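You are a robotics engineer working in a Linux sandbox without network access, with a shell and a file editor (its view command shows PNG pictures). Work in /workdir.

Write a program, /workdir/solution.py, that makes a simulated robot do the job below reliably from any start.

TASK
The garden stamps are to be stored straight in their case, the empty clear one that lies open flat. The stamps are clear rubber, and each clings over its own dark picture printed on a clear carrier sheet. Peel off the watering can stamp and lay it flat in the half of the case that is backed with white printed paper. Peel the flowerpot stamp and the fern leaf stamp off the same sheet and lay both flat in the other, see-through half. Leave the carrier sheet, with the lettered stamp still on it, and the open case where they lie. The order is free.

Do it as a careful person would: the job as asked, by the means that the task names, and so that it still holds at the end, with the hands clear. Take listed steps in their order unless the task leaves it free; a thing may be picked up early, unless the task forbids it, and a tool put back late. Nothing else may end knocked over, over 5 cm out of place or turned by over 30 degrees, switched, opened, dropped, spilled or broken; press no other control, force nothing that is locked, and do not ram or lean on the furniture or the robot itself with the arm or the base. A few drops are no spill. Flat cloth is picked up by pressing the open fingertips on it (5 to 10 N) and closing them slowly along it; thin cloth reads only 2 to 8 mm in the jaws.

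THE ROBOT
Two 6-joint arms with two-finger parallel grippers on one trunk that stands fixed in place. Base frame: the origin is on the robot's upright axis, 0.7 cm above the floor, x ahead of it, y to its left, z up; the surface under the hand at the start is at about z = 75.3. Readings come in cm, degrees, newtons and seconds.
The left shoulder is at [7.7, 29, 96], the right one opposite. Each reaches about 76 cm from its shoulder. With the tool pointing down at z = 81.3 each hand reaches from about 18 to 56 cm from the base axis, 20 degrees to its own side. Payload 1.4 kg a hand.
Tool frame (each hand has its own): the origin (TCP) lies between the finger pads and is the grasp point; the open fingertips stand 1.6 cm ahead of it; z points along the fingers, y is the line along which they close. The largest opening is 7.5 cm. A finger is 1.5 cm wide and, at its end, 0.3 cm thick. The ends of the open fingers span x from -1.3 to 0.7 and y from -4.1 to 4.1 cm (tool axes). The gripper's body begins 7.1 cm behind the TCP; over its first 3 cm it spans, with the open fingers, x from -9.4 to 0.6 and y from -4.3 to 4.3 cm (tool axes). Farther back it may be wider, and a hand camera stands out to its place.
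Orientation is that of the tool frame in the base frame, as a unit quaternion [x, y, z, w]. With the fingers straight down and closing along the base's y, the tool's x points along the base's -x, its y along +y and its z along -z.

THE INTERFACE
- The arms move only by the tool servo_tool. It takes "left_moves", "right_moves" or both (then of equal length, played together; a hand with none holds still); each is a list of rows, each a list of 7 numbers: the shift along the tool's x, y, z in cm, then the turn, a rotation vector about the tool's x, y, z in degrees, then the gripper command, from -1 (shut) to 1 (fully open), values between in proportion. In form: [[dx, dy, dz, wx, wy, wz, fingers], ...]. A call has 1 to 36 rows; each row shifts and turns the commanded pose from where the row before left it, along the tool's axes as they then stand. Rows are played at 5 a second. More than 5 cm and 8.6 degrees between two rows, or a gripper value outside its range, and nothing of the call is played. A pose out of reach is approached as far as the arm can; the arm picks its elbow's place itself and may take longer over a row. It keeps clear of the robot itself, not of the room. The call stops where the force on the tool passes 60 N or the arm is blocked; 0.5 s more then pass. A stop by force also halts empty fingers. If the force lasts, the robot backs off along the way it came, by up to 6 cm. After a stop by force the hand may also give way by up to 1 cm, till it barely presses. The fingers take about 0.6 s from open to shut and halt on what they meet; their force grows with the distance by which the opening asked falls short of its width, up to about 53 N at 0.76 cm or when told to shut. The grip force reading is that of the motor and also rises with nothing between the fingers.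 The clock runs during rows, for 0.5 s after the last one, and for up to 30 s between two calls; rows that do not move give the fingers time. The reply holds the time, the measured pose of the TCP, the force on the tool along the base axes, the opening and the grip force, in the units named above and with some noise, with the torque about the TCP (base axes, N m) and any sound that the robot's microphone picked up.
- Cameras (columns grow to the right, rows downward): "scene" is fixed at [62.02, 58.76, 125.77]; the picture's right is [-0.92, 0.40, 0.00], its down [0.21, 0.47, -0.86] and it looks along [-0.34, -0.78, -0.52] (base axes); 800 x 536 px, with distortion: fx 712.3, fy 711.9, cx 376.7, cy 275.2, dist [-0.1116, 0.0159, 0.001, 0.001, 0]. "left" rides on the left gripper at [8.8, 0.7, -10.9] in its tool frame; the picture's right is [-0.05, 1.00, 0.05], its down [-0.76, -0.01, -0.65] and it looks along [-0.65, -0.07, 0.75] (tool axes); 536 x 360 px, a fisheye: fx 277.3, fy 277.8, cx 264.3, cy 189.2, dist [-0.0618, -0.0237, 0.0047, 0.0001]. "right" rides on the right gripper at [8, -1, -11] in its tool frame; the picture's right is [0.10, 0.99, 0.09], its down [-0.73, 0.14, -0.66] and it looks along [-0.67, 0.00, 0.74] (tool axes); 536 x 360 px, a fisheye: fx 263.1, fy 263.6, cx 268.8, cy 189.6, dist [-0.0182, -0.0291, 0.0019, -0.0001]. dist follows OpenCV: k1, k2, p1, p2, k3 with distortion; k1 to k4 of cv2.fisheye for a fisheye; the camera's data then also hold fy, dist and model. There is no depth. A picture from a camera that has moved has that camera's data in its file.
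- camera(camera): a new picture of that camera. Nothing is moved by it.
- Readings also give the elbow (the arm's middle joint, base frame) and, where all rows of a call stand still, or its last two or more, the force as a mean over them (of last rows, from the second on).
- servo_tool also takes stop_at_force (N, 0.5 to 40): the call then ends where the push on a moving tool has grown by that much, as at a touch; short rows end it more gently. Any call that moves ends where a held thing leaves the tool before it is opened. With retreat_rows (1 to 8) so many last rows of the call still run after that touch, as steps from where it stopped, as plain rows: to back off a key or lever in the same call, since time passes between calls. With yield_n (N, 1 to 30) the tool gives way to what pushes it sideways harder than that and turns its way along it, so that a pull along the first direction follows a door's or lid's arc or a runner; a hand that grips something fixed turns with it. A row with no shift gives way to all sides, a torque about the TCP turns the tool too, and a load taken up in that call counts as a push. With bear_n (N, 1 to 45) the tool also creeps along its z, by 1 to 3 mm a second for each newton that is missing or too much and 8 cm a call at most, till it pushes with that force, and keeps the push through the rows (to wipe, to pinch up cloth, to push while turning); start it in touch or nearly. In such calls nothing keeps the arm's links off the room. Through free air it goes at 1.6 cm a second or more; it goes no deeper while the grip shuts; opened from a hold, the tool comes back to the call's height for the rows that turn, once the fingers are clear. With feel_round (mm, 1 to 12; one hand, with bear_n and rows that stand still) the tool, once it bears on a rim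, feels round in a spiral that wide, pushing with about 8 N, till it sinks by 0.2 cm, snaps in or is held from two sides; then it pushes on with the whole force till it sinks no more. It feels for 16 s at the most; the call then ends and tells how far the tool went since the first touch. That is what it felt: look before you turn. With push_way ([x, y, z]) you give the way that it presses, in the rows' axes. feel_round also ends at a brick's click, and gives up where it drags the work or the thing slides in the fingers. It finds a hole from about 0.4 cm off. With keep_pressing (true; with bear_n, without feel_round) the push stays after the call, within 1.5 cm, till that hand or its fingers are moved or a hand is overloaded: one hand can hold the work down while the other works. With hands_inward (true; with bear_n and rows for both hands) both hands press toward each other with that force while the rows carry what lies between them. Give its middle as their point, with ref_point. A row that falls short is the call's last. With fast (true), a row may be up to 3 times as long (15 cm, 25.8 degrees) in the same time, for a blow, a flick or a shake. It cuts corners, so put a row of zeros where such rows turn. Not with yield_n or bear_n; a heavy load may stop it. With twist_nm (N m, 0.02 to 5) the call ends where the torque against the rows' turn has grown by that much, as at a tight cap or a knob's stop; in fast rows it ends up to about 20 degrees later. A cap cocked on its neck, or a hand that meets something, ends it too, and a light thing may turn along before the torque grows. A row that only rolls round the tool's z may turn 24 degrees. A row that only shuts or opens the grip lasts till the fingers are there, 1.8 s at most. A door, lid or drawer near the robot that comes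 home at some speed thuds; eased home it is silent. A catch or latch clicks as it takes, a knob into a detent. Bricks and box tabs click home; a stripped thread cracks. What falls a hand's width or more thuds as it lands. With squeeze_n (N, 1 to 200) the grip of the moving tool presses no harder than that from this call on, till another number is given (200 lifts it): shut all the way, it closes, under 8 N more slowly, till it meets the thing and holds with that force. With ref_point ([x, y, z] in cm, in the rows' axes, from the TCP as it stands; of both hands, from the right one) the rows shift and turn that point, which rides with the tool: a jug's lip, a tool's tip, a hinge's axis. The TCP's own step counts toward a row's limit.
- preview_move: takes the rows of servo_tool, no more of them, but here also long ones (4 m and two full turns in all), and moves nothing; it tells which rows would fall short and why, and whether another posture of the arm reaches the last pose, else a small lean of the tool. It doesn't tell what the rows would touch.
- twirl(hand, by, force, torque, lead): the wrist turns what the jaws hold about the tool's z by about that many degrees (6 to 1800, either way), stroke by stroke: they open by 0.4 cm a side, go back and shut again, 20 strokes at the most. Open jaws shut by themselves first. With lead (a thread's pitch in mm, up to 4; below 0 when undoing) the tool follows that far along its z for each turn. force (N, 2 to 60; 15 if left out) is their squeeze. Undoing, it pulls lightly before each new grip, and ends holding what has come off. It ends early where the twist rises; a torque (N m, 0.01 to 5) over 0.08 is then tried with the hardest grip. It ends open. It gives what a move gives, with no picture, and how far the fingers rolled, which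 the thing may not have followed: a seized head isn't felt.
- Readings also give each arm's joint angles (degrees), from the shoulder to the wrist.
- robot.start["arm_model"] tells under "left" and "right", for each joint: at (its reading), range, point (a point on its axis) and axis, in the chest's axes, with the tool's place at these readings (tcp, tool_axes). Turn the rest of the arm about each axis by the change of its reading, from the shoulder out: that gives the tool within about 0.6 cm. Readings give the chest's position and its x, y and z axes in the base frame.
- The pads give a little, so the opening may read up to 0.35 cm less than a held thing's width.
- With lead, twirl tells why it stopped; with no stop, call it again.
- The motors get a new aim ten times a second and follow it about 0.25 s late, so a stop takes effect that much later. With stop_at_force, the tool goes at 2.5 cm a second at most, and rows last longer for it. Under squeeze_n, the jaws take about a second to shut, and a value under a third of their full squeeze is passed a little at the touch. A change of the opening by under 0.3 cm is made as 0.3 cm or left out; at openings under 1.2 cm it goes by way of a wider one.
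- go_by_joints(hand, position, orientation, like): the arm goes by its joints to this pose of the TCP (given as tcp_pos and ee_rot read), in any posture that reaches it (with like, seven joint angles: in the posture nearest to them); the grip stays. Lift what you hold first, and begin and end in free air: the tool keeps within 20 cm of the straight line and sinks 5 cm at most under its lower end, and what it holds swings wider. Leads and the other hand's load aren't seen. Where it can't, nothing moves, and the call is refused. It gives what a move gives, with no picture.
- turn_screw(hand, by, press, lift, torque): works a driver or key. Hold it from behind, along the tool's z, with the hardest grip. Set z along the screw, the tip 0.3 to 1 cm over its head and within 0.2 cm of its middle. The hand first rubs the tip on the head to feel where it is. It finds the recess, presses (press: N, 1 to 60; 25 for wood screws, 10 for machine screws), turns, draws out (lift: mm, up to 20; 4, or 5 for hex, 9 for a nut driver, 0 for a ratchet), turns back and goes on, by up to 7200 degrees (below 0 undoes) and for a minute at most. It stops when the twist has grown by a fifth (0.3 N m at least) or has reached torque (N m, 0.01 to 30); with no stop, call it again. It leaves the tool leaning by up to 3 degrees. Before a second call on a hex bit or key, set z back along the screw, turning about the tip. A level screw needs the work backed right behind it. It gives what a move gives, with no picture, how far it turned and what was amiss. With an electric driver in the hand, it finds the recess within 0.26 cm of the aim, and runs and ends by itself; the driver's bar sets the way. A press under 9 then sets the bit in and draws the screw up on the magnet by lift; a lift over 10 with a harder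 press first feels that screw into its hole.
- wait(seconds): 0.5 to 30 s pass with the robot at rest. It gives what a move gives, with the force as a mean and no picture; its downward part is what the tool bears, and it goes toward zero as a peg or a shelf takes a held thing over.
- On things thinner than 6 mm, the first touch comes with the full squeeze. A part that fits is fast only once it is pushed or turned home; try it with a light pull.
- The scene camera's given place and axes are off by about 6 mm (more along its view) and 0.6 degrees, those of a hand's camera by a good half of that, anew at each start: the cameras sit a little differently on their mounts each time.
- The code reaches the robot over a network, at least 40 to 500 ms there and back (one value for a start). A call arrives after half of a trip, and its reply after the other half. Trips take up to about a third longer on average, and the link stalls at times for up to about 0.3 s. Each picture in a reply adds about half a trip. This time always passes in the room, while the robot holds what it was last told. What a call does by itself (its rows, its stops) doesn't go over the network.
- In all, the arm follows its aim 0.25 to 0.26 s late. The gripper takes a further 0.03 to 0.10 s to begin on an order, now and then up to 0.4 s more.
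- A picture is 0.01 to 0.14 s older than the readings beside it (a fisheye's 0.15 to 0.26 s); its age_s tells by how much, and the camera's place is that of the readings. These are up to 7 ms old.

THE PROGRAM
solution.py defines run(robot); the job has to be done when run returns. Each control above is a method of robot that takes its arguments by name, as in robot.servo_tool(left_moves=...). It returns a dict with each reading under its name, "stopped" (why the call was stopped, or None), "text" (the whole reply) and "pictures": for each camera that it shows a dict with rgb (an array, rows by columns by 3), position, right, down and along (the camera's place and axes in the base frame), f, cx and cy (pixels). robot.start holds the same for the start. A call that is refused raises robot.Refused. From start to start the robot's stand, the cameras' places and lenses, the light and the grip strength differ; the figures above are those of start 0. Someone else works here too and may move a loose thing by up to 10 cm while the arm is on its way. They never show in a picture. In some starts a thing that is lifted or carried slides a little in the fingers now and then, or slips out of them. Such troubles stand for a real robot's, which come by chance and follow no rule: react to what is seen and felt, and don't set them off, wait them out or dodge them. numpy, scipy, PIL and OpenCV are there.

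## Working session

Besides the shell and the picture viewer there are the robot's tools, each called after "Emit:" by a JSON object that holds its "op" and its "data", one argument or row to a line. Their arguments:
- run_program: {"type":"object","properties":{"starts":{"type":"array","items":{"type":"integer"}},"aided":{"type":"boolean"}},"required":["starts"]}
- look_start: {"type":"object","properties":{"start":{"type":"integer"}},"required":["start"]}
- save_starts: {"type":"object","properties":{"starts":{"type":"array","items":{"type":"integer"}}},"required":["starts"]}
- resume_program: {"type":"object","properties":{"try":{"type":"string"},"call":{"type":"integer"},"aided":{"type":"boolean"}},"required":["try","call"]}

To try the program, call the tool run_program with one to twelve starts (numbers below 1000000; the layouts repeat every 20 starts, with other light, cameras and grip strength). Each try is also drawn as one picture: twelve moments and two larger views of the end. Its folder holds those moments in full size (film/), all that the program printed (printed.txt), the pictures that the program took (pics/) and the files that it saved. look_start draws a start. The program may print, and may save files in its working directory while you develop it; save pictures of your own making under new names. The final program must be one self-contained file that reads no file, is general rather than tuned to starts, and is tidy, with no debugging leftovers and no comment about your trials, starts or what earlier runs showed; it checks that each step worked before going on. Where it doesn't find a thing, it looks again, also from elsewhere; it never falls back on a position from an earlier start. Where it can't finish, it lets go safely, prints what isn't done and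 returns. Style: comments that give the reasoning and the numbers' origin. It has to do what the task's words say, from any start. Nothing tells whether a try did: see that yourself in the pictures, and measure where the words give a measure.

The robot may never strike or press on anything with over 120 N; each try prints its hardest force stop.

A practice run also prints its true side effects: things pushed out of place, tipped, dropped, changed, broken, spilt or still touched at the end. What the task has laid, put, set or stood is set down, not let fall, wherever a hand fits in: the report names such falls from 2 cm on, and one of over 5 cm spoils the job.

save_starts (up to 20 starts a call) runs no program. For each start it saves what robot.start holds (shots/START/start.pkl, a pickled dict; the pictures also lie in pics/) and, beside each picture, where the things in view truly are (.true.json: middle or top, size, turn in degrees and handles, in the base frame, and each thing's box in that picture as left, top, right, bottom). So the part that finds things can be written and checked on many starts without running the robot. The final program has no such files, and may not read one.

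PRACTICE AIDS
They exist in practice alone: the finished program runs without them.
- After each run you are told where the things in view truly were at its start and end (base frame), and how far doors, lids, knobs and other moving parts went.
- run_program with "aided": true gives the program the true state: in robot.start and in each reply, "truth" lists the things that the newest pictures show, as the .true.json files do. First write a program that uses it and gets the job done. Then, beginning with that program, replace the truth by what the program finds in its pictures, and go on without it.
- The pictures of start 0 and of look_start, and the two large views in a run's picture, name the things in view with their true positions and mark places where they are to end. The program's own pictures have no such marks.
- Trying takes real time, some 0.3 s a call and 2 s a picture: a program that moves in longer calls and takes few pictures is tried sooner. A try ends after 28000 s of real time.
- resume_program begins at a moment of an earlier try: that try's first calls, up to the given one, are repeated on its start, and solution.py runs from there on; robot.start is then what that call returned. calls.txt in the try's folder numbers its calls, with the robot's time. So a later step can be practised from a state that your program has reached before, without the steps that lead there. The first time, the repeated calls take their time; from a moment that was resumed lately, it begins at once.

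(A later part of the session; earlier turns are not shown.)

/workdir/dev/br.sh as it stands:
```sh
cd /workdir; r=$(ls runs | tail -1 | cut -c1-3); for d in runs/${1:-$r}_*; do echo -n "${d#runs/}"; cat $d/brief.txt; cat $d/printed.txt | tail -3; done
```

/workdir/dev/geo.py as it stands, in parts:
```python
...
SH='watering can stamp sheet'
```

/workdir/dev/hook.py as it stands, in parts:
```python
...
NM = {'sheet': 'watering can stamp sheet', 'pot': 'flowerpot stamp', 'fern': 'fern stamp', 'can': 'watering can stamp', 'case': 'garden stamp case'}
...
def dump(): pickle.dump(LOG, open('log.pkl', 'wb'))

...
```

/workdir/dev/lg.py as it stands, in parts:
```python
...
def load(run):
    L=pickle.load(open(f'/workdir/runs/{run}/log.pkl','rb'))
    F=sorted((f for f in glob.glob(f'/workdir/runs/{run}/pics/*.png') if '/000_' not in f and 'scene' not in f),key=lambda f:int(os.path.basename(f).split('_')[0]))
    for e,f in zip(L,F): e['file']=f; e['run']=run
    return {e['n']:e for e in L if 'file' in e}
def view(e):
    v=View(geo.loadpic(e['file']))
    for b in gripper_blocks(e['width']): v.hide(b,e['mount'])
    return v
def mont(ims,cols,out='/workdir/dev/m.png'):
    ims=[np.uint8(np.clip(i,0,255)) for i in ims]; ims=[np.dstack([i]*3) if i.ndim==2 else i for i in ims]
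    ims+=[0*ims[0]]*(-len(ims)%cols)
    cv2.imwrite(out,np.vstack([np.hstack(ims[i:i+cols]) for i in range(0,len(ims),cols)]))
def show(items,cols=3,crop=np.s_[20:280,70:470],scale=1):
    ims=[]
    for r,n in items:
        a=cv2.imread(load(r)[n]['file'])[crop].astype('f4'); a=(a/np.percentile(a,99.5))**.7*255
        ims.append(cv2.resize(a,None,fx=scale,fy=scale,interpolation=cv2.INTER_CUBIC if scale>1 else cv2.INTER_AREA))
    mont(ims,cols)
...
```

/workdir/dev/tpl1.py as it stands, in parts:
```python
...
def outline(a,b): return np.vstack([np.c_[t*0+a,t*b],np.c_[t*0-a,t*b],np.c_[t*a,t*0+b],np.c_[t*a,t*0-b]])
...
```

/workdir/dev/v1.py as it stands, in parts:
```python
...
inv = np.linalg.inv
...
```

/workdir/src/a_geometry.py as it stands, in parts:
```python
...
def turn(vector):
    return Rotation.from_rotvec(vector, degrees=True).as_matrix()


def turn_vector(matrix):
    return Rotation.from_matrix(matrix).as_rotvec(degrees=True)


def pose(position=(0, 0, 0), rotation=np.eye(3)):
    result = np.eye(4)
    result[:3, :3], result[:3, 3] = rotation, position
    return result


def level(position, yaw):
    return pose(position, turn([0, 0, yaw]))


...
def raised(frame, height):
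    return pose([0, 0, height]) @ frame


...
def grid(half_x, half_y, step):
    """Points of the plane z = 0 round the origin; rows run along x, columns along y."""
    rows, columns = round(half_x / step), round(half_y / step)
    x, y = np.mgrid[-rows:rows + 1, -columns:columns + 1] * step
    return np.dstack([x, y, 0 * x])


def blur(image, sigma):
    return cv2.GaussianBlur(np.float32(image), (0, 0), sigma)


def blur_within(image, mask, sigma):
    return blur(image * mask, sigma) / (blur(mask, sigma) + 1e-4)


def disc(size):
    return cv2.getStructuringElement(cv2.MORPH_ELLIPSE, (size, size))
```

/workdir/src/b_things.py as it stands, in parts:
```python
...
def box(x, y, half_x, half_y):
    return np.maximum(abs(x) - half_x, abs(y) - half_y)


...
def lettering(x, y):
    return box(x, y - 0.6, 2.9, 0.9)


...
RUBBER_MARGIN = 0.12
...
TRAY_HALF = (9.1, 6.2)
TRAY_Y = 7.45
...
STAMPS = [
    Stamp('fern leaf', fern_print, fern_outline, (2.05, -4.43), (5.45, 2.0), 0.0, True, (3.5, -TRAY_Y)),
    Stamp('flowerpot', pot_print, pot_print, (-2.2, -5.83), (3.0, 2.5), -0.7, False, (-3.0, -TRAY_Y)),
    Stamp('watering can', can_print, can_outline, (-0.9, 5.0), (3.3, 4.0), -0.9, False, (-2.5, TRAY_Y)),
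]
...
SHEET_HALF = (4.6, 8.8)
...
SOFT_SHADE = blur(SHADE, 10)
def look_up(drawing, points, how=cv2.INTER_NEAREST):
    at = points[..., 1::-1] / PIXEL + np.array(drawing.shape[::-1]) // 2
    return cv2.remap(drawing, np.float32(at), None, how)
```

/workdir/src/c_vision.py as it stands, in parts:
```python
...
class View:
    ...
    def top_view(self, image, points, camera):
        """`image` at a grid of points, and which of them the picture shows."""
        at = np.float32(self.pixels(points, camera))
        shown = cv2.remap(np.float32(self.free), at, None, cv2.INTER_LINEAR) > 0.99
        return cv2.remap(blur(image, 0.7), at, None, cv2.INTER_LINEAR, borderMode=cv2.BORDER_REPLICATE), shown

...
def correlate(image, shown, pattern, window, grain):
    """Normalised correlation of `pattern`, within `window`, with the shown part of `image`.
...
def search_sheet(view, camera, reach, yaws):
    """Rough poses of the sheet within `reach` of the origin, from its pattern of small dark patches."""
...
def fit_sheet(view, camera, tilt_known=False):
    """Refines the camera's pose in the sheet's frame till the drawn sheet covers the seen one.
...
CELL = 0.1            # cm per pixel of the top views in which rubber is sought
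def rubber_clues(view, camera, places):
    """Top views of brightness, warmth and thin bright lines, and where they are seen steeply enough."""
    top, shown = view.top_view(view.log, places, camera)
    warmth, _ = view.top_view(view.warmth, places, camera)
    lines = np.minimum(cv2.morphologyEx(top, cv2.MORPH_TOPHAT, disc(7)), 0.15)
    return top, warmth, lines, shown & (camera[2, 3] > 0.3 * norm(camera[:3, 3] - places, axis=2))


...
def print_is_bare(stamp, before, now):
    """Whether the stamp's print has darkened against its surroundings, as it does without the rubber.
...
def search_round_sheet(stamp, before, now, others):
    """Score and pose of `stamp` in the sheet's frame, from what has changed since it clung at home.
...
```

```bash
cd /workdir && sh dev/br.sh 025 | grep -v END | sed -E 's/@[0-9]+//g; s/ n[0-9]+ x[-0-9.]+//; s/LEFT:[a-z_]+//g; s/ ?fit0\.[0-9]+//g; s/(\[[-0-9.]+: [-0-9.]+),[-0-9.]+,/\1,/g'
```

```text
025_start22
0 fern: cal0.05 
  +0.0 [7.2: -.03,.07 .90] [5.8: .00,.05 .85] [5.0: -.04,.02 .81] [4.1: -.01,-.01 .74] [3.1: -.01,-.01 .65] | r46 w5.52 plan +0.10 
  -0.3 [8.9: -.17,.02 .93] [5.3: -.02,.04 .84] [4.2: -.01,.02 .79] [3.5: -.00,-.00 .73] [2.9: -.00,-.04 .68] | r44 w5.15 plan -0.31 
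  +0.3 [8.9: -.16,-.11 .92] [6.8: -.21,-.06 .90] [4.6: -.08,.03 .79] [2.9: -.04,.00 .65] | r46 w4.65 plan +0.35 
 025_start24
0 fern: cal0.07 
  +0.0 [7.0: .36,.26 .90] [5.1: .09,.14 .86] [4.0: -.14,.01 .82] [2.5: -.30,-.13 .70] [1.8: -.40,-.18 .62] | r42 w5.48 plan -0.09 
  -0.3 [6.4: .15,.12 .89] [5.1: -.09,-.05 .86] [3.8: -.20,-.13 .81] [3.0: -.30,-.21 .74] [2.4: -.39,-.29 .68] [2.6: -.40,-.34 .68] | r42 w5.51 plan -0.21 
  +0.3 [7.0: .05,.08 .91] [6.1: .05,.04 .88] [5.1: .00,-.01 .86] [4.2: .01,-.01 .82] [2.8: .05,-.03 .74] [2.0: -.03,-.08 .66] | r40 w5.51 plan +0.32 seen -0.01 z+0.28 hit +1.01 
 025_start37
0 fern: cal0.07 
  +0.0 [6.5: .07,.07 .94] [5.6: .02,.05 .91] [4.6: -.02,-.01 .89] [4.0: -.06,-.02 .87] [2.9: -.03,-.02 .83] [2.2: -.06,-.02 .78] | r42 w5.52 plan -0.02 
  -0.3 [7.6: .01,.03 .95] [6.3: .01,.05 .93] [5.0: -.06,.05 .90] [3.9: -.04,.07 .87] [2.9: -.07,.06 .84] [2.1: -.07,.04 .79] | r40 w5.52 plan -0.28 seen -0.26 z+0.07 hit -0.04 
  +0.3 [8.6: -.01,-.11 .95] [5.6: .04,-.00 .91] [4.9: .03,-.06 .90] [3.9: .01,-.07 .87] [3.0: .01,-.07 .82] [2.5: -.02,-.09 .78] | r42 w4.74 plan +0.31 
 025_start38
0 fern: case0.45 case0.47 cal0.05 
  +0.0 [8.0: -.60,.13 .97] [5.4: -.27,.07 .96] [3.8: -.02,-.01 .96] [2.9: .15,-.06 .95] [2.1: .23,-.11 .95] [1.8: .25,-.18 .95] | r14 w5.51 plan -0.28 seen -0.41 z+0.03 hit -0.37 
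  -0.3 [8.1: -.61,.08 .97] [5.9: -.36,.04 .97] [4.0: -.20,.01 .96] [2.9: -.09,-.06 .95] [2.0: .04,-.09 .95] [1.3: .13,-.11 .94] | r14 w4.64 plan -0.51 seen -1.01 z+0.16 hit -0.86 
  +0.3 [6.6: -.71,.24 .97] [5.4: -.74,.23 .97] [3.5: -.44,.16 .96] [2.4: -.26,.12 .95] [1.1: -.05,.06 .94] [.3: .06,.04 .92] | r14 w4.64 plan +0.04 seen -0.82 z+0.21 hit -0.61 
 
```

```bash
cd /workdir
cat > dev/t16.py <<'E'
exec(open('/workdir/dev/lg.py').read())
ST={s.name:s for s in STAMPS}; SH={'fern leaf':'fern','flowerpot':'pot','watering can':'can'}
def calls(pat):
    for d in sorted(glob.glob(f'/workdir/runs/{pat}_*/found.pkl')):
        run=d.split('/')[-2]; L=load(run)
        for c in pickle.load(open(d,'rb')):
            c.update(run=run,L=L,n=c['views'][-1][0],stamp=ST[c['name']],s=SH[c['name']]); yield c
def sights(c): return [(view(c['L'][n]),cam) for n,cam in c['views']]
def things(lst):
    return [(f,globals().get(n) or (lambda x,y: box(x,y,*SHEET_HALF)-.6)) for f,n in lst]
if __name__=='__main__':
    ims=[]
    for c in calls('02[12]'):
        if c['kind']=='C' and c['s']=='can' and (c['run'][9:],c['n']) in (('5',179),('27',182),('35',198),('24',592)):
            v,cam=sights(c)[0]; P=grid(7,7,.05)+[-1,TRAY_Y,.1]
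            top,sh=v.top_view(v.log,P,cam); w,_=v.top_view(v.warmth,P,cam)
            rgb=cv2.imread(c['L'][c['n']]['file']); t=np.dstack([v.top_view(rgb[...,i],P,cam)[0] for i in range(3)])
            print(c['run'],np.median(t,axis=(0,1)))
            ims.append(np.vstack([(t-np.median(t,axis=(0,1)))*4+150,np.dstack([128+(blur(w,3)-np.median(w))*3000]*3)]))
    mont(ims,4)
E
python3 dev/t16.py
```

```text
021_start5 [125.39 117.48 114.2 ]
022_start24 [147.6  141.36 132.48]
022_start27 [130.14 126.73 130.75]
022_start35 [120.55 125.75 128.97]
```

View /workdir/dev/m.png

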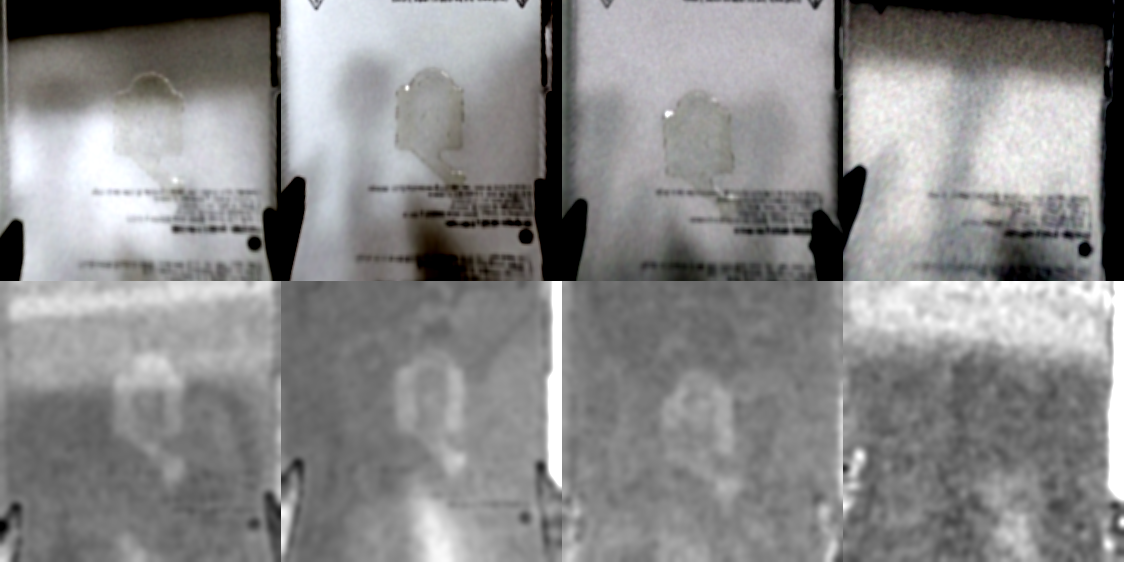

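```bash
cd /workdir && python3 - <<'E'
exec(open('/workdir/dev/lg.py').read())
ims=[]
for s in (21,38,48,27):
    f=sorted(glob.glob(f'runs/022_start{s}/pics/*scene.png'))[-1]
    ims.append(cv2.resize(cv2.imread(f),None,fx=.8,fy=.8,interpolation=cv2.INTER_AREA))
mont(ims,2)
import json
for s in (20,21,24,27,29,30,32,34,35,38,45,48):
    j=json.load(open(sorted(glob.glob(f'runs/022_start{s}/pics/*scene.json'))[-1])); print(s,np.round(j['position']),round(j['f']),end='; ')
E
```

```text
20 [ 78. -18. 147.] 612; 21 [ 41.  69. 152.] 658; 24 [ 88.  27. 143.] 612; 27 [ 62. -55. 138.] 664; 29 [ 86. -35. 127.] 690; 30 [ 47.  68. 154.] 685; 32 [ 85. -26. 141.] 593; 34 [ 77.  66. 132.] 691; 35 [ 69. -37. 142.] 595; 38 [ 48.  67. 150.] 698; 45 [ 69.  16. 144.] 671; 48 [ 11.  84. 153.] 691; 
```

View /workdir/dev/m.png

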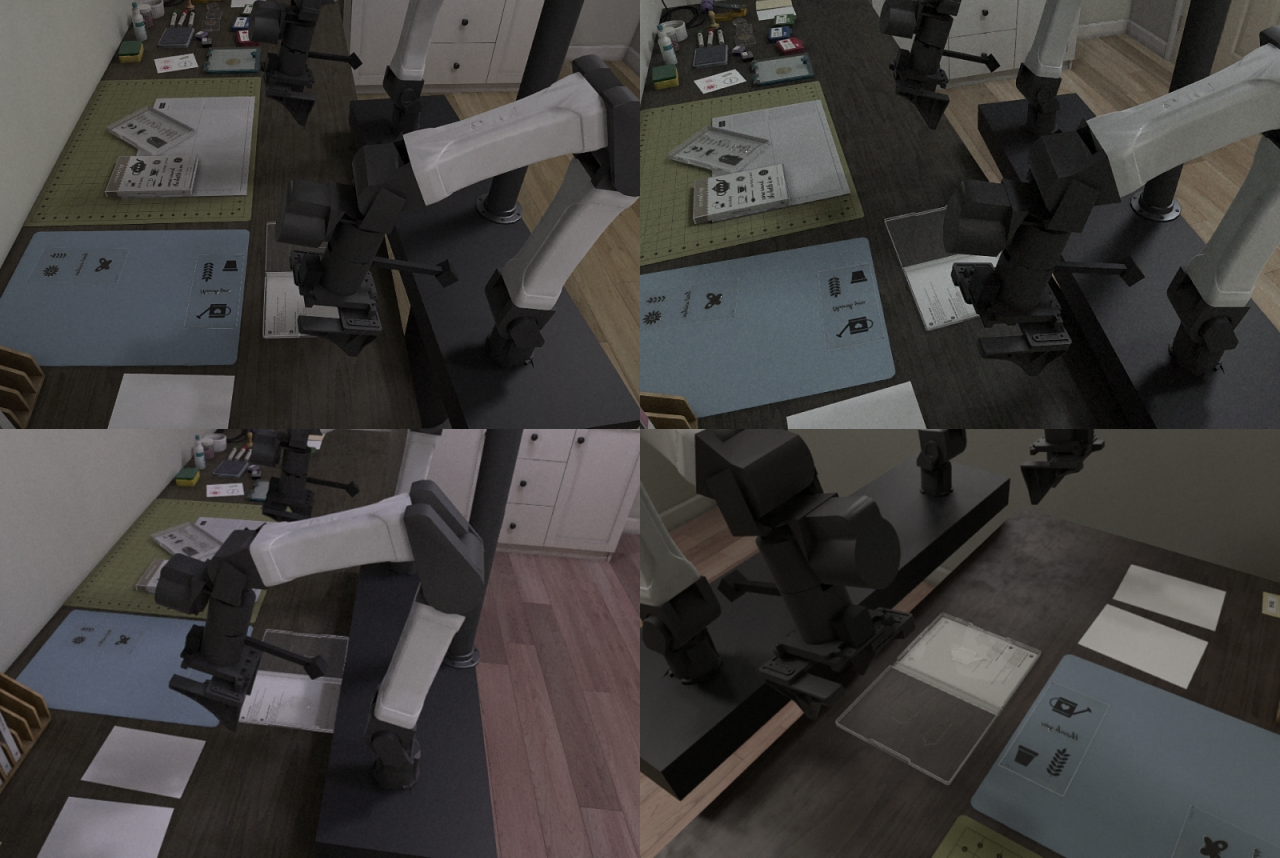

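```bash
cd /workdir; cat > dev/t17.py <<'E'
_m=__name__; __name__='y'; exec(open('/workdir/dev/t16.py').read()); __name__=_m
def true_in_case(c):
    T=c['truth']; a=np.array(T['garden stamp case spine']['centre']); yaw=T[NM['case']]['yaw']+90
    t=T[NM[c['s']]]; p=inv(level(a,yaw))@level(t['centre'],t['yaw'])
    return p@pose([-.65 if c['s']=='can' else 0,0,0])
def band(im,m,a,b): return (blur_within(im,m,a)-blur_within(im,m,b))*m
def filt(im,T): return cv2.filter2D(np.float32(im),-1,np.float32(T),borderType=cv2.BORDER_CONSTANT)
def maps(c):
    st=STAMPS[2]; v,cam=sights(c)[0]; P=grid(9,7,CELL)+[0,TRAY_Y,.1]
    top,warm,lines,shown=rubber_clues(v,cam,P); x,y=P[...,0],P[...,1]
    paper=shown&(box(x,y-TRAY_Y,*TRAY_HALF)<-.7)
    ink=cv2.dilate(np.uint8(abs(band(top,paper,1,6))>.05),disc(5))>0; blank=paper&~ink
    blue=top-warm*2/3
    def grad(im,m,s): 
        g=np.gradient(blur_within(im,m,s)); ok=cv2.erode(np.uint8(m),disc(3))>0
        return [(d-blur_within(d,ok,4*s))*ok for d in g]
    def unit(g,eps): n=np.hypot(np.hypot(*g),eps); return [d/n for d in g]
    G={'gB1.5':unit(grad(blue,blank,1.5),.002),'gB2':unit(grad(blue,blank,2),.0015),'gW2':unit(grad(-warm,paper,2),.001),'gM2':unit(grad(top-2*warm,blank,2),.003)}
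    out={k:[] for k in list(G)+['warm','dim']}
    W,D=band(warm,paper,2,8),-band(blue,blank,1.5,5)
    for yaw in range(0,360,10):
        p=grid(4.8,4.8,CELL)@turn([0,0,yaw]); edge=st.outline(p[...,0],p[...,1])-RUBBER_MARGIN; one=np.ones(edge.shape)
        n=np.gradient(blur(edge>0,1)); L=np.hypot(*n).sum()
        for k,g in G.items(): out[k].append((filt(g[0],n[0])+filt(g[1],n[1]))/L)
        out['warm'].append(correlate(W,paper,band(1.*(edge<0),one,2,8),edge<.8,.001))
        out['dim'].append(correlate(D,blank,band(1.*(edge<0),one,1.5,5),edge<.8,.001))
    out={k:np.array(v) for k,v in out.items()}
    out['w+d']=(out['warm']+out['dim'])/2; out['gB+W']=(out['gB2']+out['gW2'])/2
    return P,{k:v.max(0) for k,v in out.items()}
if __name__=='__main__':
  pos,neg={},{}
  for c in calls('0[12][129]'):
    if c['kind']!='C' or (c['s']!='can' and c['run'][9:] not in('35','5','48','45')): continue
    P,M=maps(c); t=true_in_case(dict(c,s='can')); d=norm(P[...,:2]-t[:2,3],axis=2)
    for k,m in M.items():
        if d.min()<.2 and norm(np.array(c['args'][0])-t[:2,3])<5: pos.setdefault(k,[]).append(m[d<1.2].max())
        neg.setdefault(k,[]).append(m[d>4].max())
  for k in pos: print(k,len(pos[k]),np.sort(pos[k]).round(2)[[0,1,2,3,len(pos[k])//2]],len(neg[k]),np.sort(neg[k]).round(2)[::-1][:5])
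E
time python3 dev/t17.py
```

```text
gB1.5 28 [0.32 0.35 0.36 0.37 0.5 ] 43 [0.48 0.45 0.43 0.43 0.43]
gB2 28 [0.39 0.41 0.44 0.45 0.56] 43 [0.57 0.51 0.5  0.49 0.46]
gW2 28 [0.45 0.47 0.51 0.51 0.67] 43 [0.51 0.42 0.4  0.39 0.38]
gM2 28 [0.37 0.4  0.44 0.46 0.58] 43 [0.47 0.43 0.42 0.42 0.41]
warm 28 [0.46 0.54 0.59 0.62 0.72] 43 [0.46 0.46 0.46 0.44 0.44]
dim 28 [0.29 0.38 0.39 0.41 0.52] 43 [0.45 0.42 0.42 0.41 0.4 ]
w+d 28 [0.39 0.45 0.47 0.5  0.62] 43 [0.38 0.38 0.36 0.36 0.36]
gB+W 28 [0.41 0.46 0.46 0.47 0.62] 43 [0.4  0.38 0.36 0.36 0.35]
real	0m45.059s
user	0m45.101s
sys	0m0.124s
```

```bash
cd /workdir && python3 - <<'E'
exec(open('/workdir/dev/lg.py').read())
it=[]
for who,subj in (('lift','can'),('lay_down','can'),('lift','fern'),('lay_down','fern')):
  for s in (27,24,35,48):
    r=f'022_start{s}'; L=load(r)
    it.append((r,[n for n,e in L.items() if e['subject']==subj and who in e['who']][0]))
print(it)
show(it,4,np.s_[90:250,160:380],1.5)
E
```

```text
[('022_start27', 153), ('022_start24', 561), ('022_start35', 163), ('022_start48', 202), ('022_start27', 155), ('022_start24', 563), ('022_start35', 166), ('022_start48', 204), ('022_start27', 37), ('022_start24', 35), ('022_start35', 45), ('022_start48', 67), ('022_start27', 39), ('022_start24', 37), ('022_start35', 47), ('022_start48', 69)]
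```

View /workdir/dev/m.png

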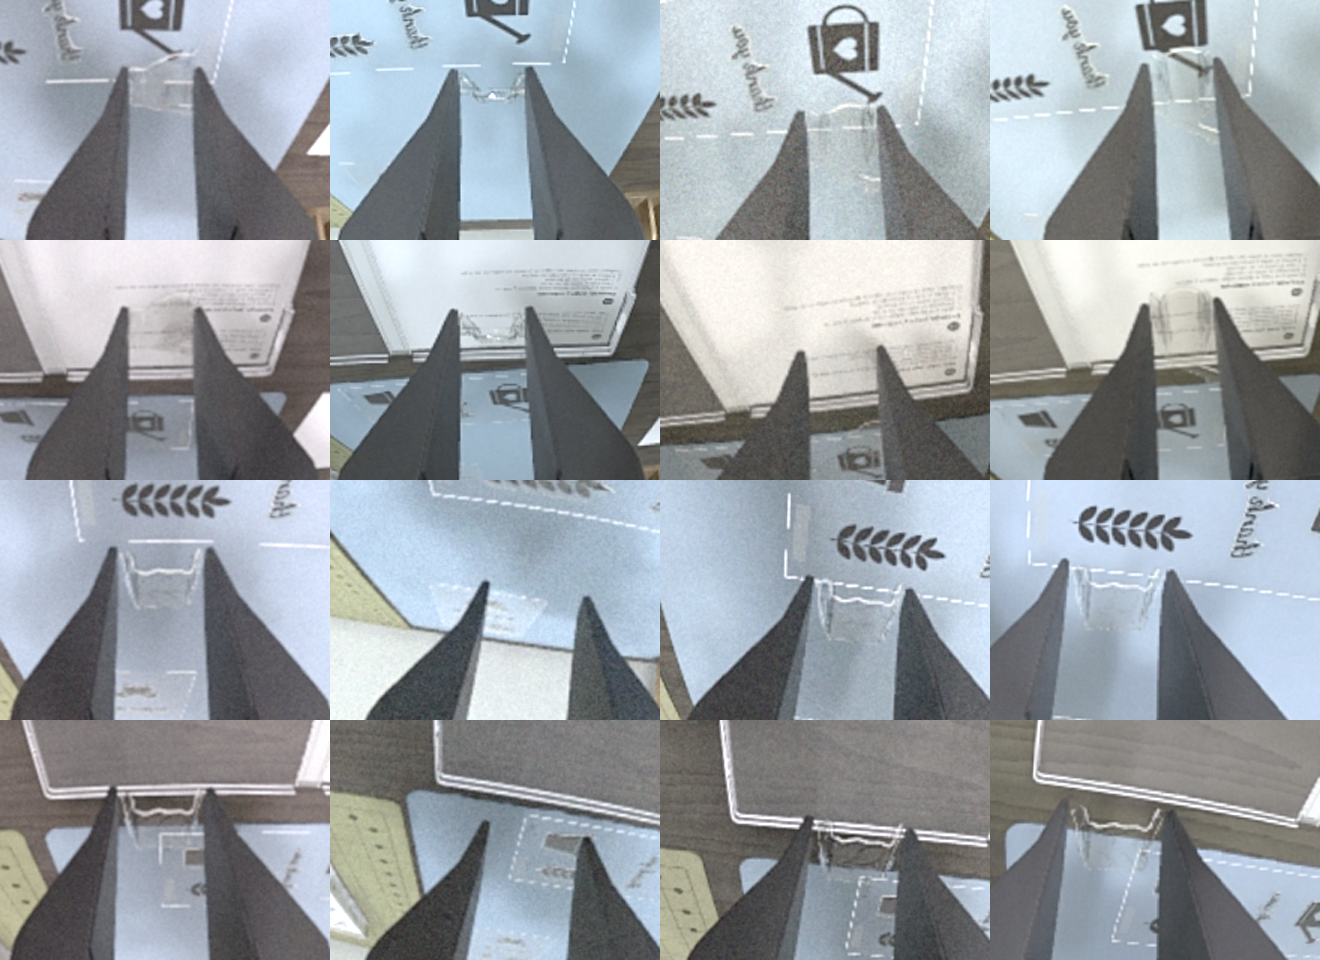

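```bash
cd /workdir && cat > dev/t18.py <<'E'
__name__='y'; exec(open('/workdir/dev/t17.py').read())
import warnings; warnings.simplefilter('ignore')
def maps(c):
    st=STAMPS[2]; v,cam=sights(c)[0]; P=grid(9,7,CELL)+[0,TRAY_Y,.1]
    top,warm,lines,shown=rubber_clues(v,cam,P); x,y=P[...,0],P[...,1]
    paper=shown&(box(x,y-TRAY_Y,*TRAY_HALF)<-.7)
    lit=paper&(top>np.median(top[paper])-.25) if paper.any() else paper
    lit=cv2.erode(np.uint8(lit),disc(5))>0
    rows=warm-np.nan_to_num(np.nanmedian(np.where(paper,blur(warm,1),np.nan),axis=1))[:,None]
    ink=cv2.dilate(np.uint8(abs(band(top,paper,1,6))>.05),disc(5))>0; blank=paper&~ink
    I={'w2,8':(band(warm,paper,2,8),paper,2,8),'lit':(band(warm,lit,2,8),lit,2,8),'rows':(band(rows,lit,2,8),lit,2,8),'rows15':(band(rows,lit,2,15),lit,2,15),'rows3,6':(band(rows,lit,3,6),lit,3,6),
       'clip':(np.clip(band(rows,lit,2,8),-.005,.005),lit,2,8),'mix':(band(rows,blank,2,8)-.15*band(top,blank,2,8),blank,2,8)}
    out={k:[] for k in I}; out['ring']=[]
    for yaw in range(0,360,10):
        p=grid(4.8,4.8,CELL)@turn([0,0,yaw]); edge=st.outline(p[...,0],p[...,1])-RUBBER_MARGIN; one=np.ones(edge.shape)
        for k,(im,m,a,b) in I.items(): out[k].append(correlate(im,m,band(1.*(edge<0),one,a,b),edge<.8,.001))
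        out['ring'].append(correlate(I['rows'][0],lit,band(1.*(edge<0),one,2,8),abs(edge)<.8,.001))
    return P,{k:np.array(v) for k,v in out.items()}
pos,neg,near={},{},{}
for c in calls('0[12][129]'):
    if c['kind']!='C' or (c['s']!='can' and c['run'][9:] not in('35','5','48','45')): continue
    P,M=maps(c); t=true_in_case(dict(c,s='can')); d=norm(P[...,:2]-t[:2,3],axis=2)
    for k,m in M.items():
        if d.min()<.2 and norm(np.array(c['args'][0])-t[:2,3])<5: pos.setdefault(k,[]).append(m.max(0)[d<1.2].max())
        neg.setdefault(k,[]).append(m.max(0)[d>4].max()); near.setdefault(k,[]).append(m[[0,1,2,-1,-2]].max(0)[d>4].max())
for k in pos: print(k,np.sort(pos[k]).round(2)[[0,1,2,3,len(pos[k])//2]],np.sort(neg[k]).round(2)[::-1][:4],np.sort(near[k]).round(2)[::-1][:4])
E
time python3 dev/t18.py
```

```text
w2,8 [0.46 0.54 0.59 0.62 0.72] [0.46 0.46 0.46 0.44] [0.41 0.4  0.39 0.39]
lit [0.48 0.53 0.59 0.61 0.7 ] [0.49 0.45 0.45 0.43] [0.42 0.41 0.4  0.39]
rows [0.48 0.51 0.57 0.59 0.72] [0.48 0.47 0.43 0.43] [0.42 0.42 0.39 0.39]
rows15 [0.48 0.55 0.6  0.62 0.75] [0.67 0.56 0.56 0.55] [0.62 0.56 0.55 0.54]
rows3,6 [0.48 0.49 0.55 0.56 0.68] [0.44 0.42 0.41 0.41] [0.37 0.35 0.35 0.35]
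clip [0.46 0.48 0.54 0.56 0.7 ] [0.47 0.44 0.44 0.44] [0.42 0.39 0.39 0.39]
mix [0.48 0.48 0.52 0.56 0.64] [0.49 0.48 0.48 0.47] [0.46 0.45 0.45 0.44]
ring [0.51 0.54 0.58 0.61 0.75] [0.49 0.48 0.47 0.44] [0.42 0.4  0.4  0.39]
real	1m41.694s
user	1m41.738s
sys	0m0.131s
```

```bash
cd /workdir; python3 - <<'E'
__name__='y'; exec(open('/workdir/dev/t16.py').read())
_match=match_rubber
def match_rubber(stamp,camera,places,lines,haze):
    global IM; IM=[(lines[0]*lines[1]*4000),((haze[0]*150+50)*haze[1])]
    return _match(stamp,camera,places,lines,haze)
ims=[]
for c in calls('02[12]'):
    if c['kind']=='S' and (c['run'][9:],c['n']) in (('24',72),('24',172),('24',240),('38',368),('45',172),('6',135)):
        b,n=sights(c); s,p=search_round_sheet(c['stamp'],b,n,things(c['args'])); print(c['run'],c['n'],round(s,2),p[:2,3].round(1),print_is_bare(c['stamp'],b,n),b[1][:3,3].round(),n[1][:3,3].round())
        P=grid(10,10,CELL)+[*c['stamp'].home,0]
        ims.append(np.vstack([v.top_view(v.grey,P,cam)[0]*1.5 for v,cam in (b,n)]+IM))
mont(ims,6)
E
```

```text
021_start6 135 0.92 [-1.4 -5.6] False [-16.  -2.  18.] [-17.  -3.  17.]
022_start24 72 0.55 [ 2.  -4.4] True [-18.  -3.  13.] [-15.  -2.  14.]
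022_start24 172 0.79 [-4.3  3.6] True [-18.  -3.  13.] [-15.  -2.  15.]
022_start24 240 0.69 [-4.8  3.4] True [-18.  -3.  13.] [-17.  -3.  17.]
022_start38 368 0.72 [ 2.  -4.4] False [-16.  -0.  18.] [-17.  -3.  18.]
022_start45 172 0.75 [-0.9  5. ] False [-16.   2.  18.] [-16.   3.  16.]
```

View /workdir/dev/m.png

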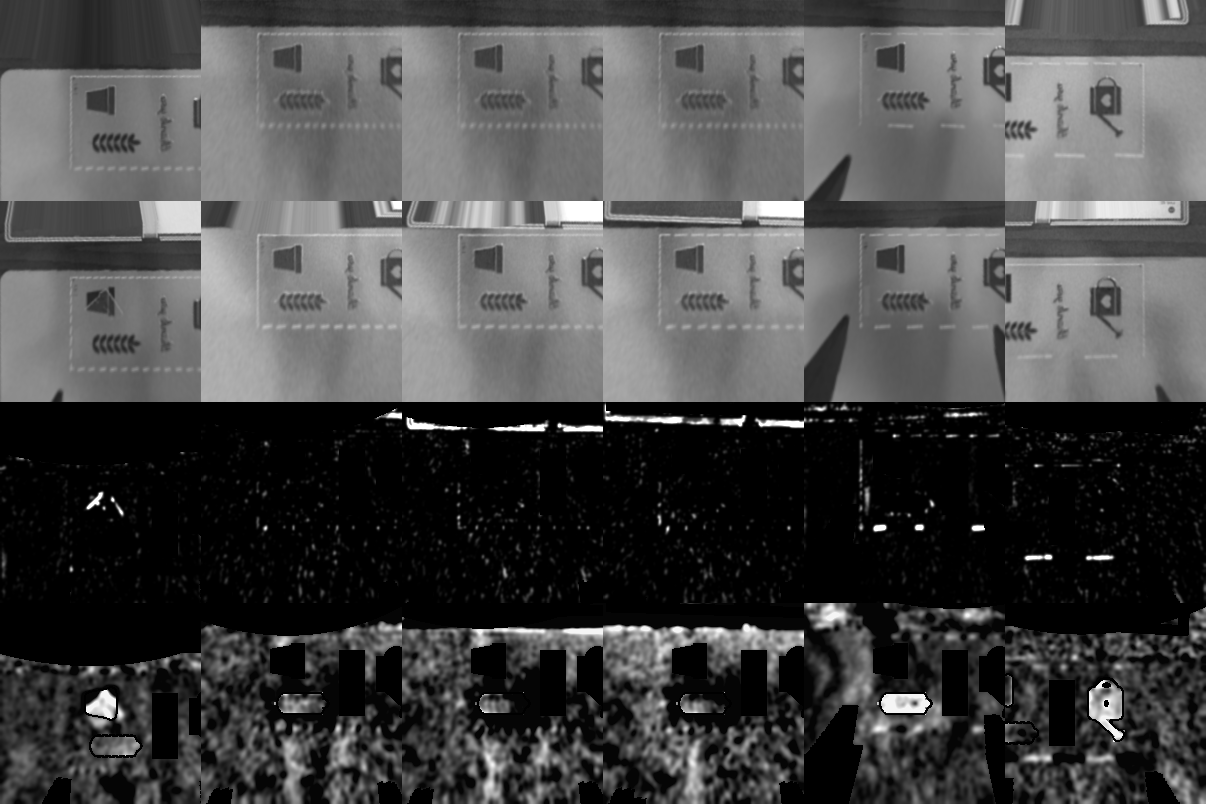

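```bash
cd /workdir; wc -l src/*.py; grep -n "def " src/e_job.py | cut -c1-90 | head -40; ls runs | tail -3
```

```text
   64 src/a_geometry.py
  108 src/b_things.py
  245 src/c_vision.py
  224 src/d_hand.py
  357 src/e_job.py
  998 total
22:    def __init__(self, robot):
31:    def park(self, hand):
39:    def read_desk(self, view, camera):
55:    def look_over_desk(self):
72:    def glance_at_sheet(self, hand, reach=5, yaws=(-6, 0, 6)):
83:    def sight_sheet(self, hand, *search):
99:    def sight_case(self, hand):
108:    def survey_pose(self, hand, stamp):
119:    def survey_sheet(self, hand, stamp):
135:    def calibrate(self, hand):
146:    def others(self, stamp, frame=np.eye(4)):
153:    def seek_round_case(self, hand, stamp, centre):
164:    def seek(self, hand, stamp, before, laid):
166:        def finds():
187:    def plan_grip(self, hand, stamp, frame, shift, slack):
211:    def hover(self, hand, stamp, find, attempt):
213:        def frame():
227:    def stand_on(self, hand, target, tolerance):
237:    def pinch(self, hand, narrowest, squeeze):
244:    def work_loose(self, hand, stamp, width, attempt):
258:    def let_go(self, hand, width):
269:    def lift(self, hand, stamp, find, attempt):
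287:    def lay_down(self, hand, stamp, width):
291:        def target():
307:    def choose_hand(self, stamp):
312:    def store(self, stamp):
329:def peeling_strokes(arm, stamp, foot, first_side):
343:def in_its_tray(stamp, find):
349:def run(robot):
025_start24
025_start37
025_start38
```

```bash
cd /workdir && cat > dev/t19.py <<'E'
exec(open('/workdir/dev/lg.py').read())
OFF={'fern':(0,0),'pot':(0,0),'can':(.65,0)}
def covered(e,s,st):
    T=e['truth']; t,sh=T[NM[s]],T[NM['sheet']]
    c=turn([0,0,-sh['yaw']])@(np.array(t['centre'])-sh['centre']); d=norm(c[:2]-st.home-np.array(OFF[s]))
    return True if d<.25 and c[2]<.3 and abs(t['yaw']-sh['yaw'])<3 else False if (c[2]>2.5 or d>6) else None
def feats(st,v,cam):
    o=grid(4.5,4.5,.05); P=o+[*st.home,0]; x,y=o[...,0],o[...,1]; out=st.outline(x,y)
    g,shown=v.top_view(v.log,P,cam); w,_=v.top_view(v.warmth,P,cam)
    blank=shown&(abs(out-.8)<.3)&(look_up(SOFT_SHADE,P)>-.05)&(box(P[...,0],P[...,1],*SHEET_HALF)<-.3)&(lettering(P[...,0],P[...,1])>.3)
    ink=shown&(st.picture(x,y)<-.1)
    if shown[out<.5].mean()<.8: return None
    r=g-blur_within(g,blank,14)
    tc=cam[:2,3]-st.home; facing=np.dstack(np.gradient(out,.05))@tc/norm(tc)
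    bandm=shown&(out>.05)&(out<.3)
    return dict(ink=np.median(r[ink]),rim=np.percentile(r[bandm&(facing>.3)],85),rimall=np.percentile(r[bandm],85),rimn=np.percentile(r[bandm&(facing>0)],85)-np.percentile(r[blank],85),winK=np.median(w[ink])-np.median(w[blank]))
if __name__=='__main__':
  R=[]
  for d in sorted(glob.glob('/workdir/runs/02[12]_*/log.pkl')):
    run=d.split('/')[-2]
    for n,e in load(run).items():
        if e.get('match',0)<.7 or 'read_desk' in e['who']: continue
        v=view(e)
        for s,st in zip(OFF,STAMPS):
            if s!=e['subject']: continue
            c=covered(e,s,st)
            if c is None: continue
            f=feats(st,v,e['cam'])
            if f: R.append(dict(f,run=run,n=n,s=s,c=c,el=np.degrees(np.arctan2(e['cam'][2,3],norm(e['cam'][:2,3]-st.home)))))
  pickle.dump(R,open('/workdir/dev/R.pkl','wb'))
  for s in OFF:
    for k in ('ink','rim','rimall','rimn','winK'):
        print(s,k,*[f"{'cov' if c else 'bare'}{len(a)} {np.percentile(a,[0,10,50,90,100]).round(2)}" for c in (True,False) for a in [[r[k] for r in R if r['s']==s and r['c']==c]]])
  print([(r['n'],round(r['el']),round(r['ink'],2),round(r['rim'],2)) for r in R if r['run']=='022_start24' and r['s']=='fern'][:8])
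E
time python3 dev/t19.py | sed 's/np.float32//g'
```

```text
fern ink cov81 [-1.02 -0.91 -0.71 -0.49 -0.31] bare15 [-1.25 -1.21 -1.07 -0.89 -0.53]
fern rim cov81 [-0.01 -0.    0.03  0.06  0.12] bare15 [0.   0.   0.02 0.03 0.04]
fern rimall cov81 [-0.01 -0.    0.03  0.07  0.09] bare15 [-0.01  0.02  0.04  0.05  0.06]
fern rimn cov81 [-0.02 -0.01  0.02  0.04  0.08] bare15 [-0.02 -0.01  0.    0.01  0.02]
fern winK cov81 [0.07 0.09 0.12 0.16 0.2 ] bare15 [0.06 0.07 0.11 0.14 0.17]
pot ink cov42 [-1.   -0.96 -0.8  -0.66 -0.53] bare17 [-1.21 -1.19 -1.08 -1.   -0.79]
pot rim cov42 [-0.03 -0.    0.03  0.09  0.1 ] bare17 [-0.    0.    0.02  0.03  0.03]
pot rimall cov42 [-0.02 -0.01  0.03  0.06  0.08] bare17 [-0.    0.01  0.02  0.04  0.04]
pot rimn cov42 [-0.04 -0.02  0.01  0.05  0.08] bare17 [-0.02 -0.01  0.01  0.01  0.03]
pot winK cov42 [0.12 0.13 0.16 0.2  0.22] bare17 [0.11 0.12 0.16 0.18 0.19]
can ink cov41 [-0.95 -0.92 -0.86 -0.79 -0.57] bare18 [-1.21 -1.19 -1.14 -1.07 -1.03]
can rim cov41 [-0.01 -0.    0.01  0.03  0.07] bare18 [0.   0.02 0.03 0.04 0.06]
can rimall cov41 [-0.01 -0.    0.01  0.02  0.04] bare18 [0.   0.02 0.03 0.04 0.05]
can rimn cov41 [-0.02 -0.01  0.    0.01  0.05] bare18 [-0.01 -0.    0.01  0.02  0.04]
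can winK cov41 [0.11 0.12 0.15 0.18 0.21] bare18 [0.07 0.11 0.14 0.15 0.18]
[(6, 33, (-0.33), (0.06)), (8, 31, (-0.37), (0.02)), (35, 33, (-0.5), (0.01)), (72, 39, (-0.5), (0.05)), (80, 35, (-0.49), (0.03)), (82, 34, (-0.48), (0.02)), (132, 38, (-0.64), (0.01)), (172, 41, (-0.55), (0.05))]
real	0m7.425s
user	0m6.871s
sys	0m0.267s
```

```bash
cd /workdir; python3 - <<'E'
exec(open('/workdir/dev/lg.py').read())
import time
for s in (20,21,24,27,30,35,38,45,48):
    L=load(f'022_start{s}'); out=[]; seen=set(); c0=None
    for n,e in L.items():
        c=np.array(e['truth'][NM['case']]['centre']); c0=c if c0 is None else c0
        kind='L' if 'lay_down' in e['who'] else 'S' if 'seek_round_case' in e['who'] else None
        if not kind or (kind,e['subject']) in seen: continue
        seen.add((kind,e['subject'])); v=view(e); cam=inv(e['sheet'])@e['nib']@e['mount']; G=[]
        for h in (-1.5,0,1.5):
            sc,f=search_sheet(v,raised(cam,h),5,(-6,0,6))[0]; G.append((sc,inv(f)@raised(cam,h)))
        m,fit=fit_sheet(v,max(G,key=lambda g:g[0])[1]); a,b=fit@inv(e['mount']),cam@inv(e['mount'])
        out.append(f"{e['subject'][0]}{kind} {m:.2f} dz{a[2,3]-b[2,3]:+.1f} {norm(turn_vector(a[:3,:3]@b[:3,:3].T)[:2]):.0f}d"+(f' case{(c-c0)[1]:+.1f} |' if kind=='S' else ''))
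    print(s,*out)
E
awk '$1>=44 && $1<=71' runs/022_start21/say.txt | grep -v "^##" | cut -d' ' -f1,3-8
```

```text
20 fL 0.86 dz+0.2 0d fS 0.97 dz+0.2 2d case-0.1 | pL 0.67 dz+1.3 2d pS 0.99 dz+0.8 0d case+0.9 | cL 0.99 dz-0.1 1d cS 0.97 dz+0.6 1d case+0.9 |
21 fL 0.96 dz-0.1 1d fS 0.96 dz-0.3 1d case-1.3 | pL 0.88 dz+1.2 0d pS 0.00 dz+1.5 0d case-1.5 | cL 0.48 dz+0.0 0d cS 0.98 dz-0.3 1d case-1.5 |
24 fL 0.92 dz+0.9 1d fS 0.91 dz+1.2 2d case+0.0 | pL 0.97 dz+0.5 2d pS 0.97 dz+1.2 2d case-2.0 | cL 0.98 dz+0.2 2d cS 0.97 dz+0.3 1d case-1.9 |
27 fL 0.96 dz-0.1 0d fS 0.95 dz-0.6 1d case+0.0 | pL 0.96 dz-0.2 1d pS 0.98 dz+0.1 0d case-0.1 | cL 0.98 dz-0.2 0d cS 0.98 dz+0.2 1d case-0.2 |
30 fL 0.85 dz-0.0 1d fS 0.96 dz-0.4 2d case-1.3 | pL 0.96 dz-0.0 0d pS 0.99 dz-0.2 0d case-1.3 | cL 0.98 dz+0.3 1d cS 0.98 dz+0.1 2d case-1.3 |
35 fL 0.96 dz+0.0 1d fS 0.95 dz-0.5 1d case-0.1 | pL 0.47 dz+0.9 0d pS 0.98 dz+0.1 1d case-0.1 | cL 0.41 dz+1.3 1d cS 0.97 dz-0.0 1d case-0.1 |
38 pL 0.94 dz+0.1 0d pS 0.15 dz-3.1 0d case+0.0 | cL 0.26 dz-1.6 1d cS 0.99 dz-0.9 2d case+0.0 |
45 fL 0.96 dz-0.3 0d fS 0.97 dz-0.2 1d case-0.1 | pL 0.40 dz+1.3 0d pS 0.98 dz+0.2 1d case-0.2 | cL 0.98 dz-0.2 1d cS 0.97 dz-0.4 2d case+0.0 |
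48 fL 0.96 dz+0.1 1d fS 0.97 dz+0.3 1d case+0.0 | pL 0.46 dz+1.1 1d pS 0.99 dz-0.3 2d case+0.0 | cL 0.98 dz-0.2 1d cS 0.97 dz+0.1 0d case+0.0 |
45 lay_down 36.83,-3.10,80.93 a-3.9,16.0,0.4 e0.1,0.0,-0.7 F3,2,0 w3.43,0
47 lay_down 35.08,-1.79,79.25 a-6.9,16.7,1.2 e0.3,0.3,0.1 F4,2,0 w3.43,1
48 touch_down 34.81,-1.94,78.83 a-6.8,16.7,1.1 e0.2,0.4,0.3 F-0,-1,1 w3.43,0
49 touch_down 34.81,-1.94,78.24 a-6.6,16.7,0.8 e0.3,0.5,0.3 F0,-0,3 w3.43,1
50 touch_down 34.74,-2.13,77.84 a-7.0,16.6,0.1 e0.3,0.4,0.3 F-0,-0,2 w3.43,1
51 touch_down 34.79,-2.07,77.57 a-7.0,16.6,0.3 e0.3,0.4,0.4 F-0,-1,2 w3.43,0
52 touch_down 34.71,-2.13,77.16 a-7.0,16.6,0.3 e0.2,0.4,0.4 F0,-0,2 w3.43,1
53 touch_down 34.71,-2.12,77.12 a-7.0,16.7,0.1 e0.2,0.4,0.8 F-2,-3,5 w3.43,1
54 let_go 34.71,-2.08,77.26 a-7.0,16.6,0.4 e0.0,0.0,-0.5 F0,-1,0 w3.43,0
55 let_go 34.58,-2.19,77.27 a-6.9,16.4,-0.0 e-0.1,-0.1,-0.7 F-1,-1,-2 w3.43,1
56 let_go 34.55,-2.14,77.28 a-7.0,16.2,0.2 e-0.2,-0.0,-0.7 F1,1,-2 w6.84,0
57 let_go 34.57,-2.23,81.57 a-6.9,16.0,0.1 e-0.1,-0.1,-0.9 F0,0,-2 w6.84,0
58 lay_down 34.58,-2.22,81.61 a-7.0,16.1,0.1 e-0.1,-0.1,-0.9 F1,2,-2 w0.6,0
59 touch_down 34.87,-2.07,81.58 a-7.1,16.5,0.6 e-0.1,-0.0,-0.3 F0,0,-0 w0.6,0
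60 touch_down 35.16,-1.74,81.58 a-7.0,17.2,1.3 e0.1,0.4,0.3 F-1,-0,2 w0.6,0
61 touch_down 35.10,-1.87,81.06 a-7.0,17.1,1.1 e0.1,0.5,0.3 F-0,-1,2 w0.6,0
62 touch_down 35.00,-2.07,80.38 a-7.0,16.7,0.7 e0.1,0.4,0.3 F-2,-1,3 w0.6,0
63 touch_down 34.91,-2.10,79.75 a-6.8,16.4,0.3 e-0.0,0.4,0.2 F-1,-1,1 w0.6,0
64 touch_down 35.01,-1.94,79.25 a-6.7,16.8,0.2 e0.0,0.6,0.3 F2,-0,2 w0.6,0
65 touch_down 35.10,-2.08,78.60 a-6.9,16.8,0.2 e0.1,0.6,0.3 F1,2,2 w0.6,0
66 touch_down 35.04,-2.10,78.31 a-6.9,16.9,0.4 e0.1,0.6,0.4 F-0,0,2 w0.6,0
67 touch_down 34.99,-2.11,77.82 a-7.0,16.8,0.1 e0.1,0.6,0.3 F-0,1,1 w0.6,0
68 touch_down 35.01,-2.09,77.46 a-7.2,16.8,0.2 e0.1,0.6,0.3 F-2,-1,3 w0.6,0
69 touch_down 35.05,-2.04,77.44 a-7.1,16.9,0.3 e0.1,0.6,0.7 F-0,0,4 w0.6,1
70 lay_down 34.56,-2.67,81.25 a-7.2,15.8,-1.1 e-0.3,0.0,-1.0 F2,3,-3 w0.6,0
71 seek_round_case 34.67,-1.93,83.14 a0.1,4.7,0.8 e-0.1,0.2,-0.0 F-4,-2,-1 w7.49,0
```

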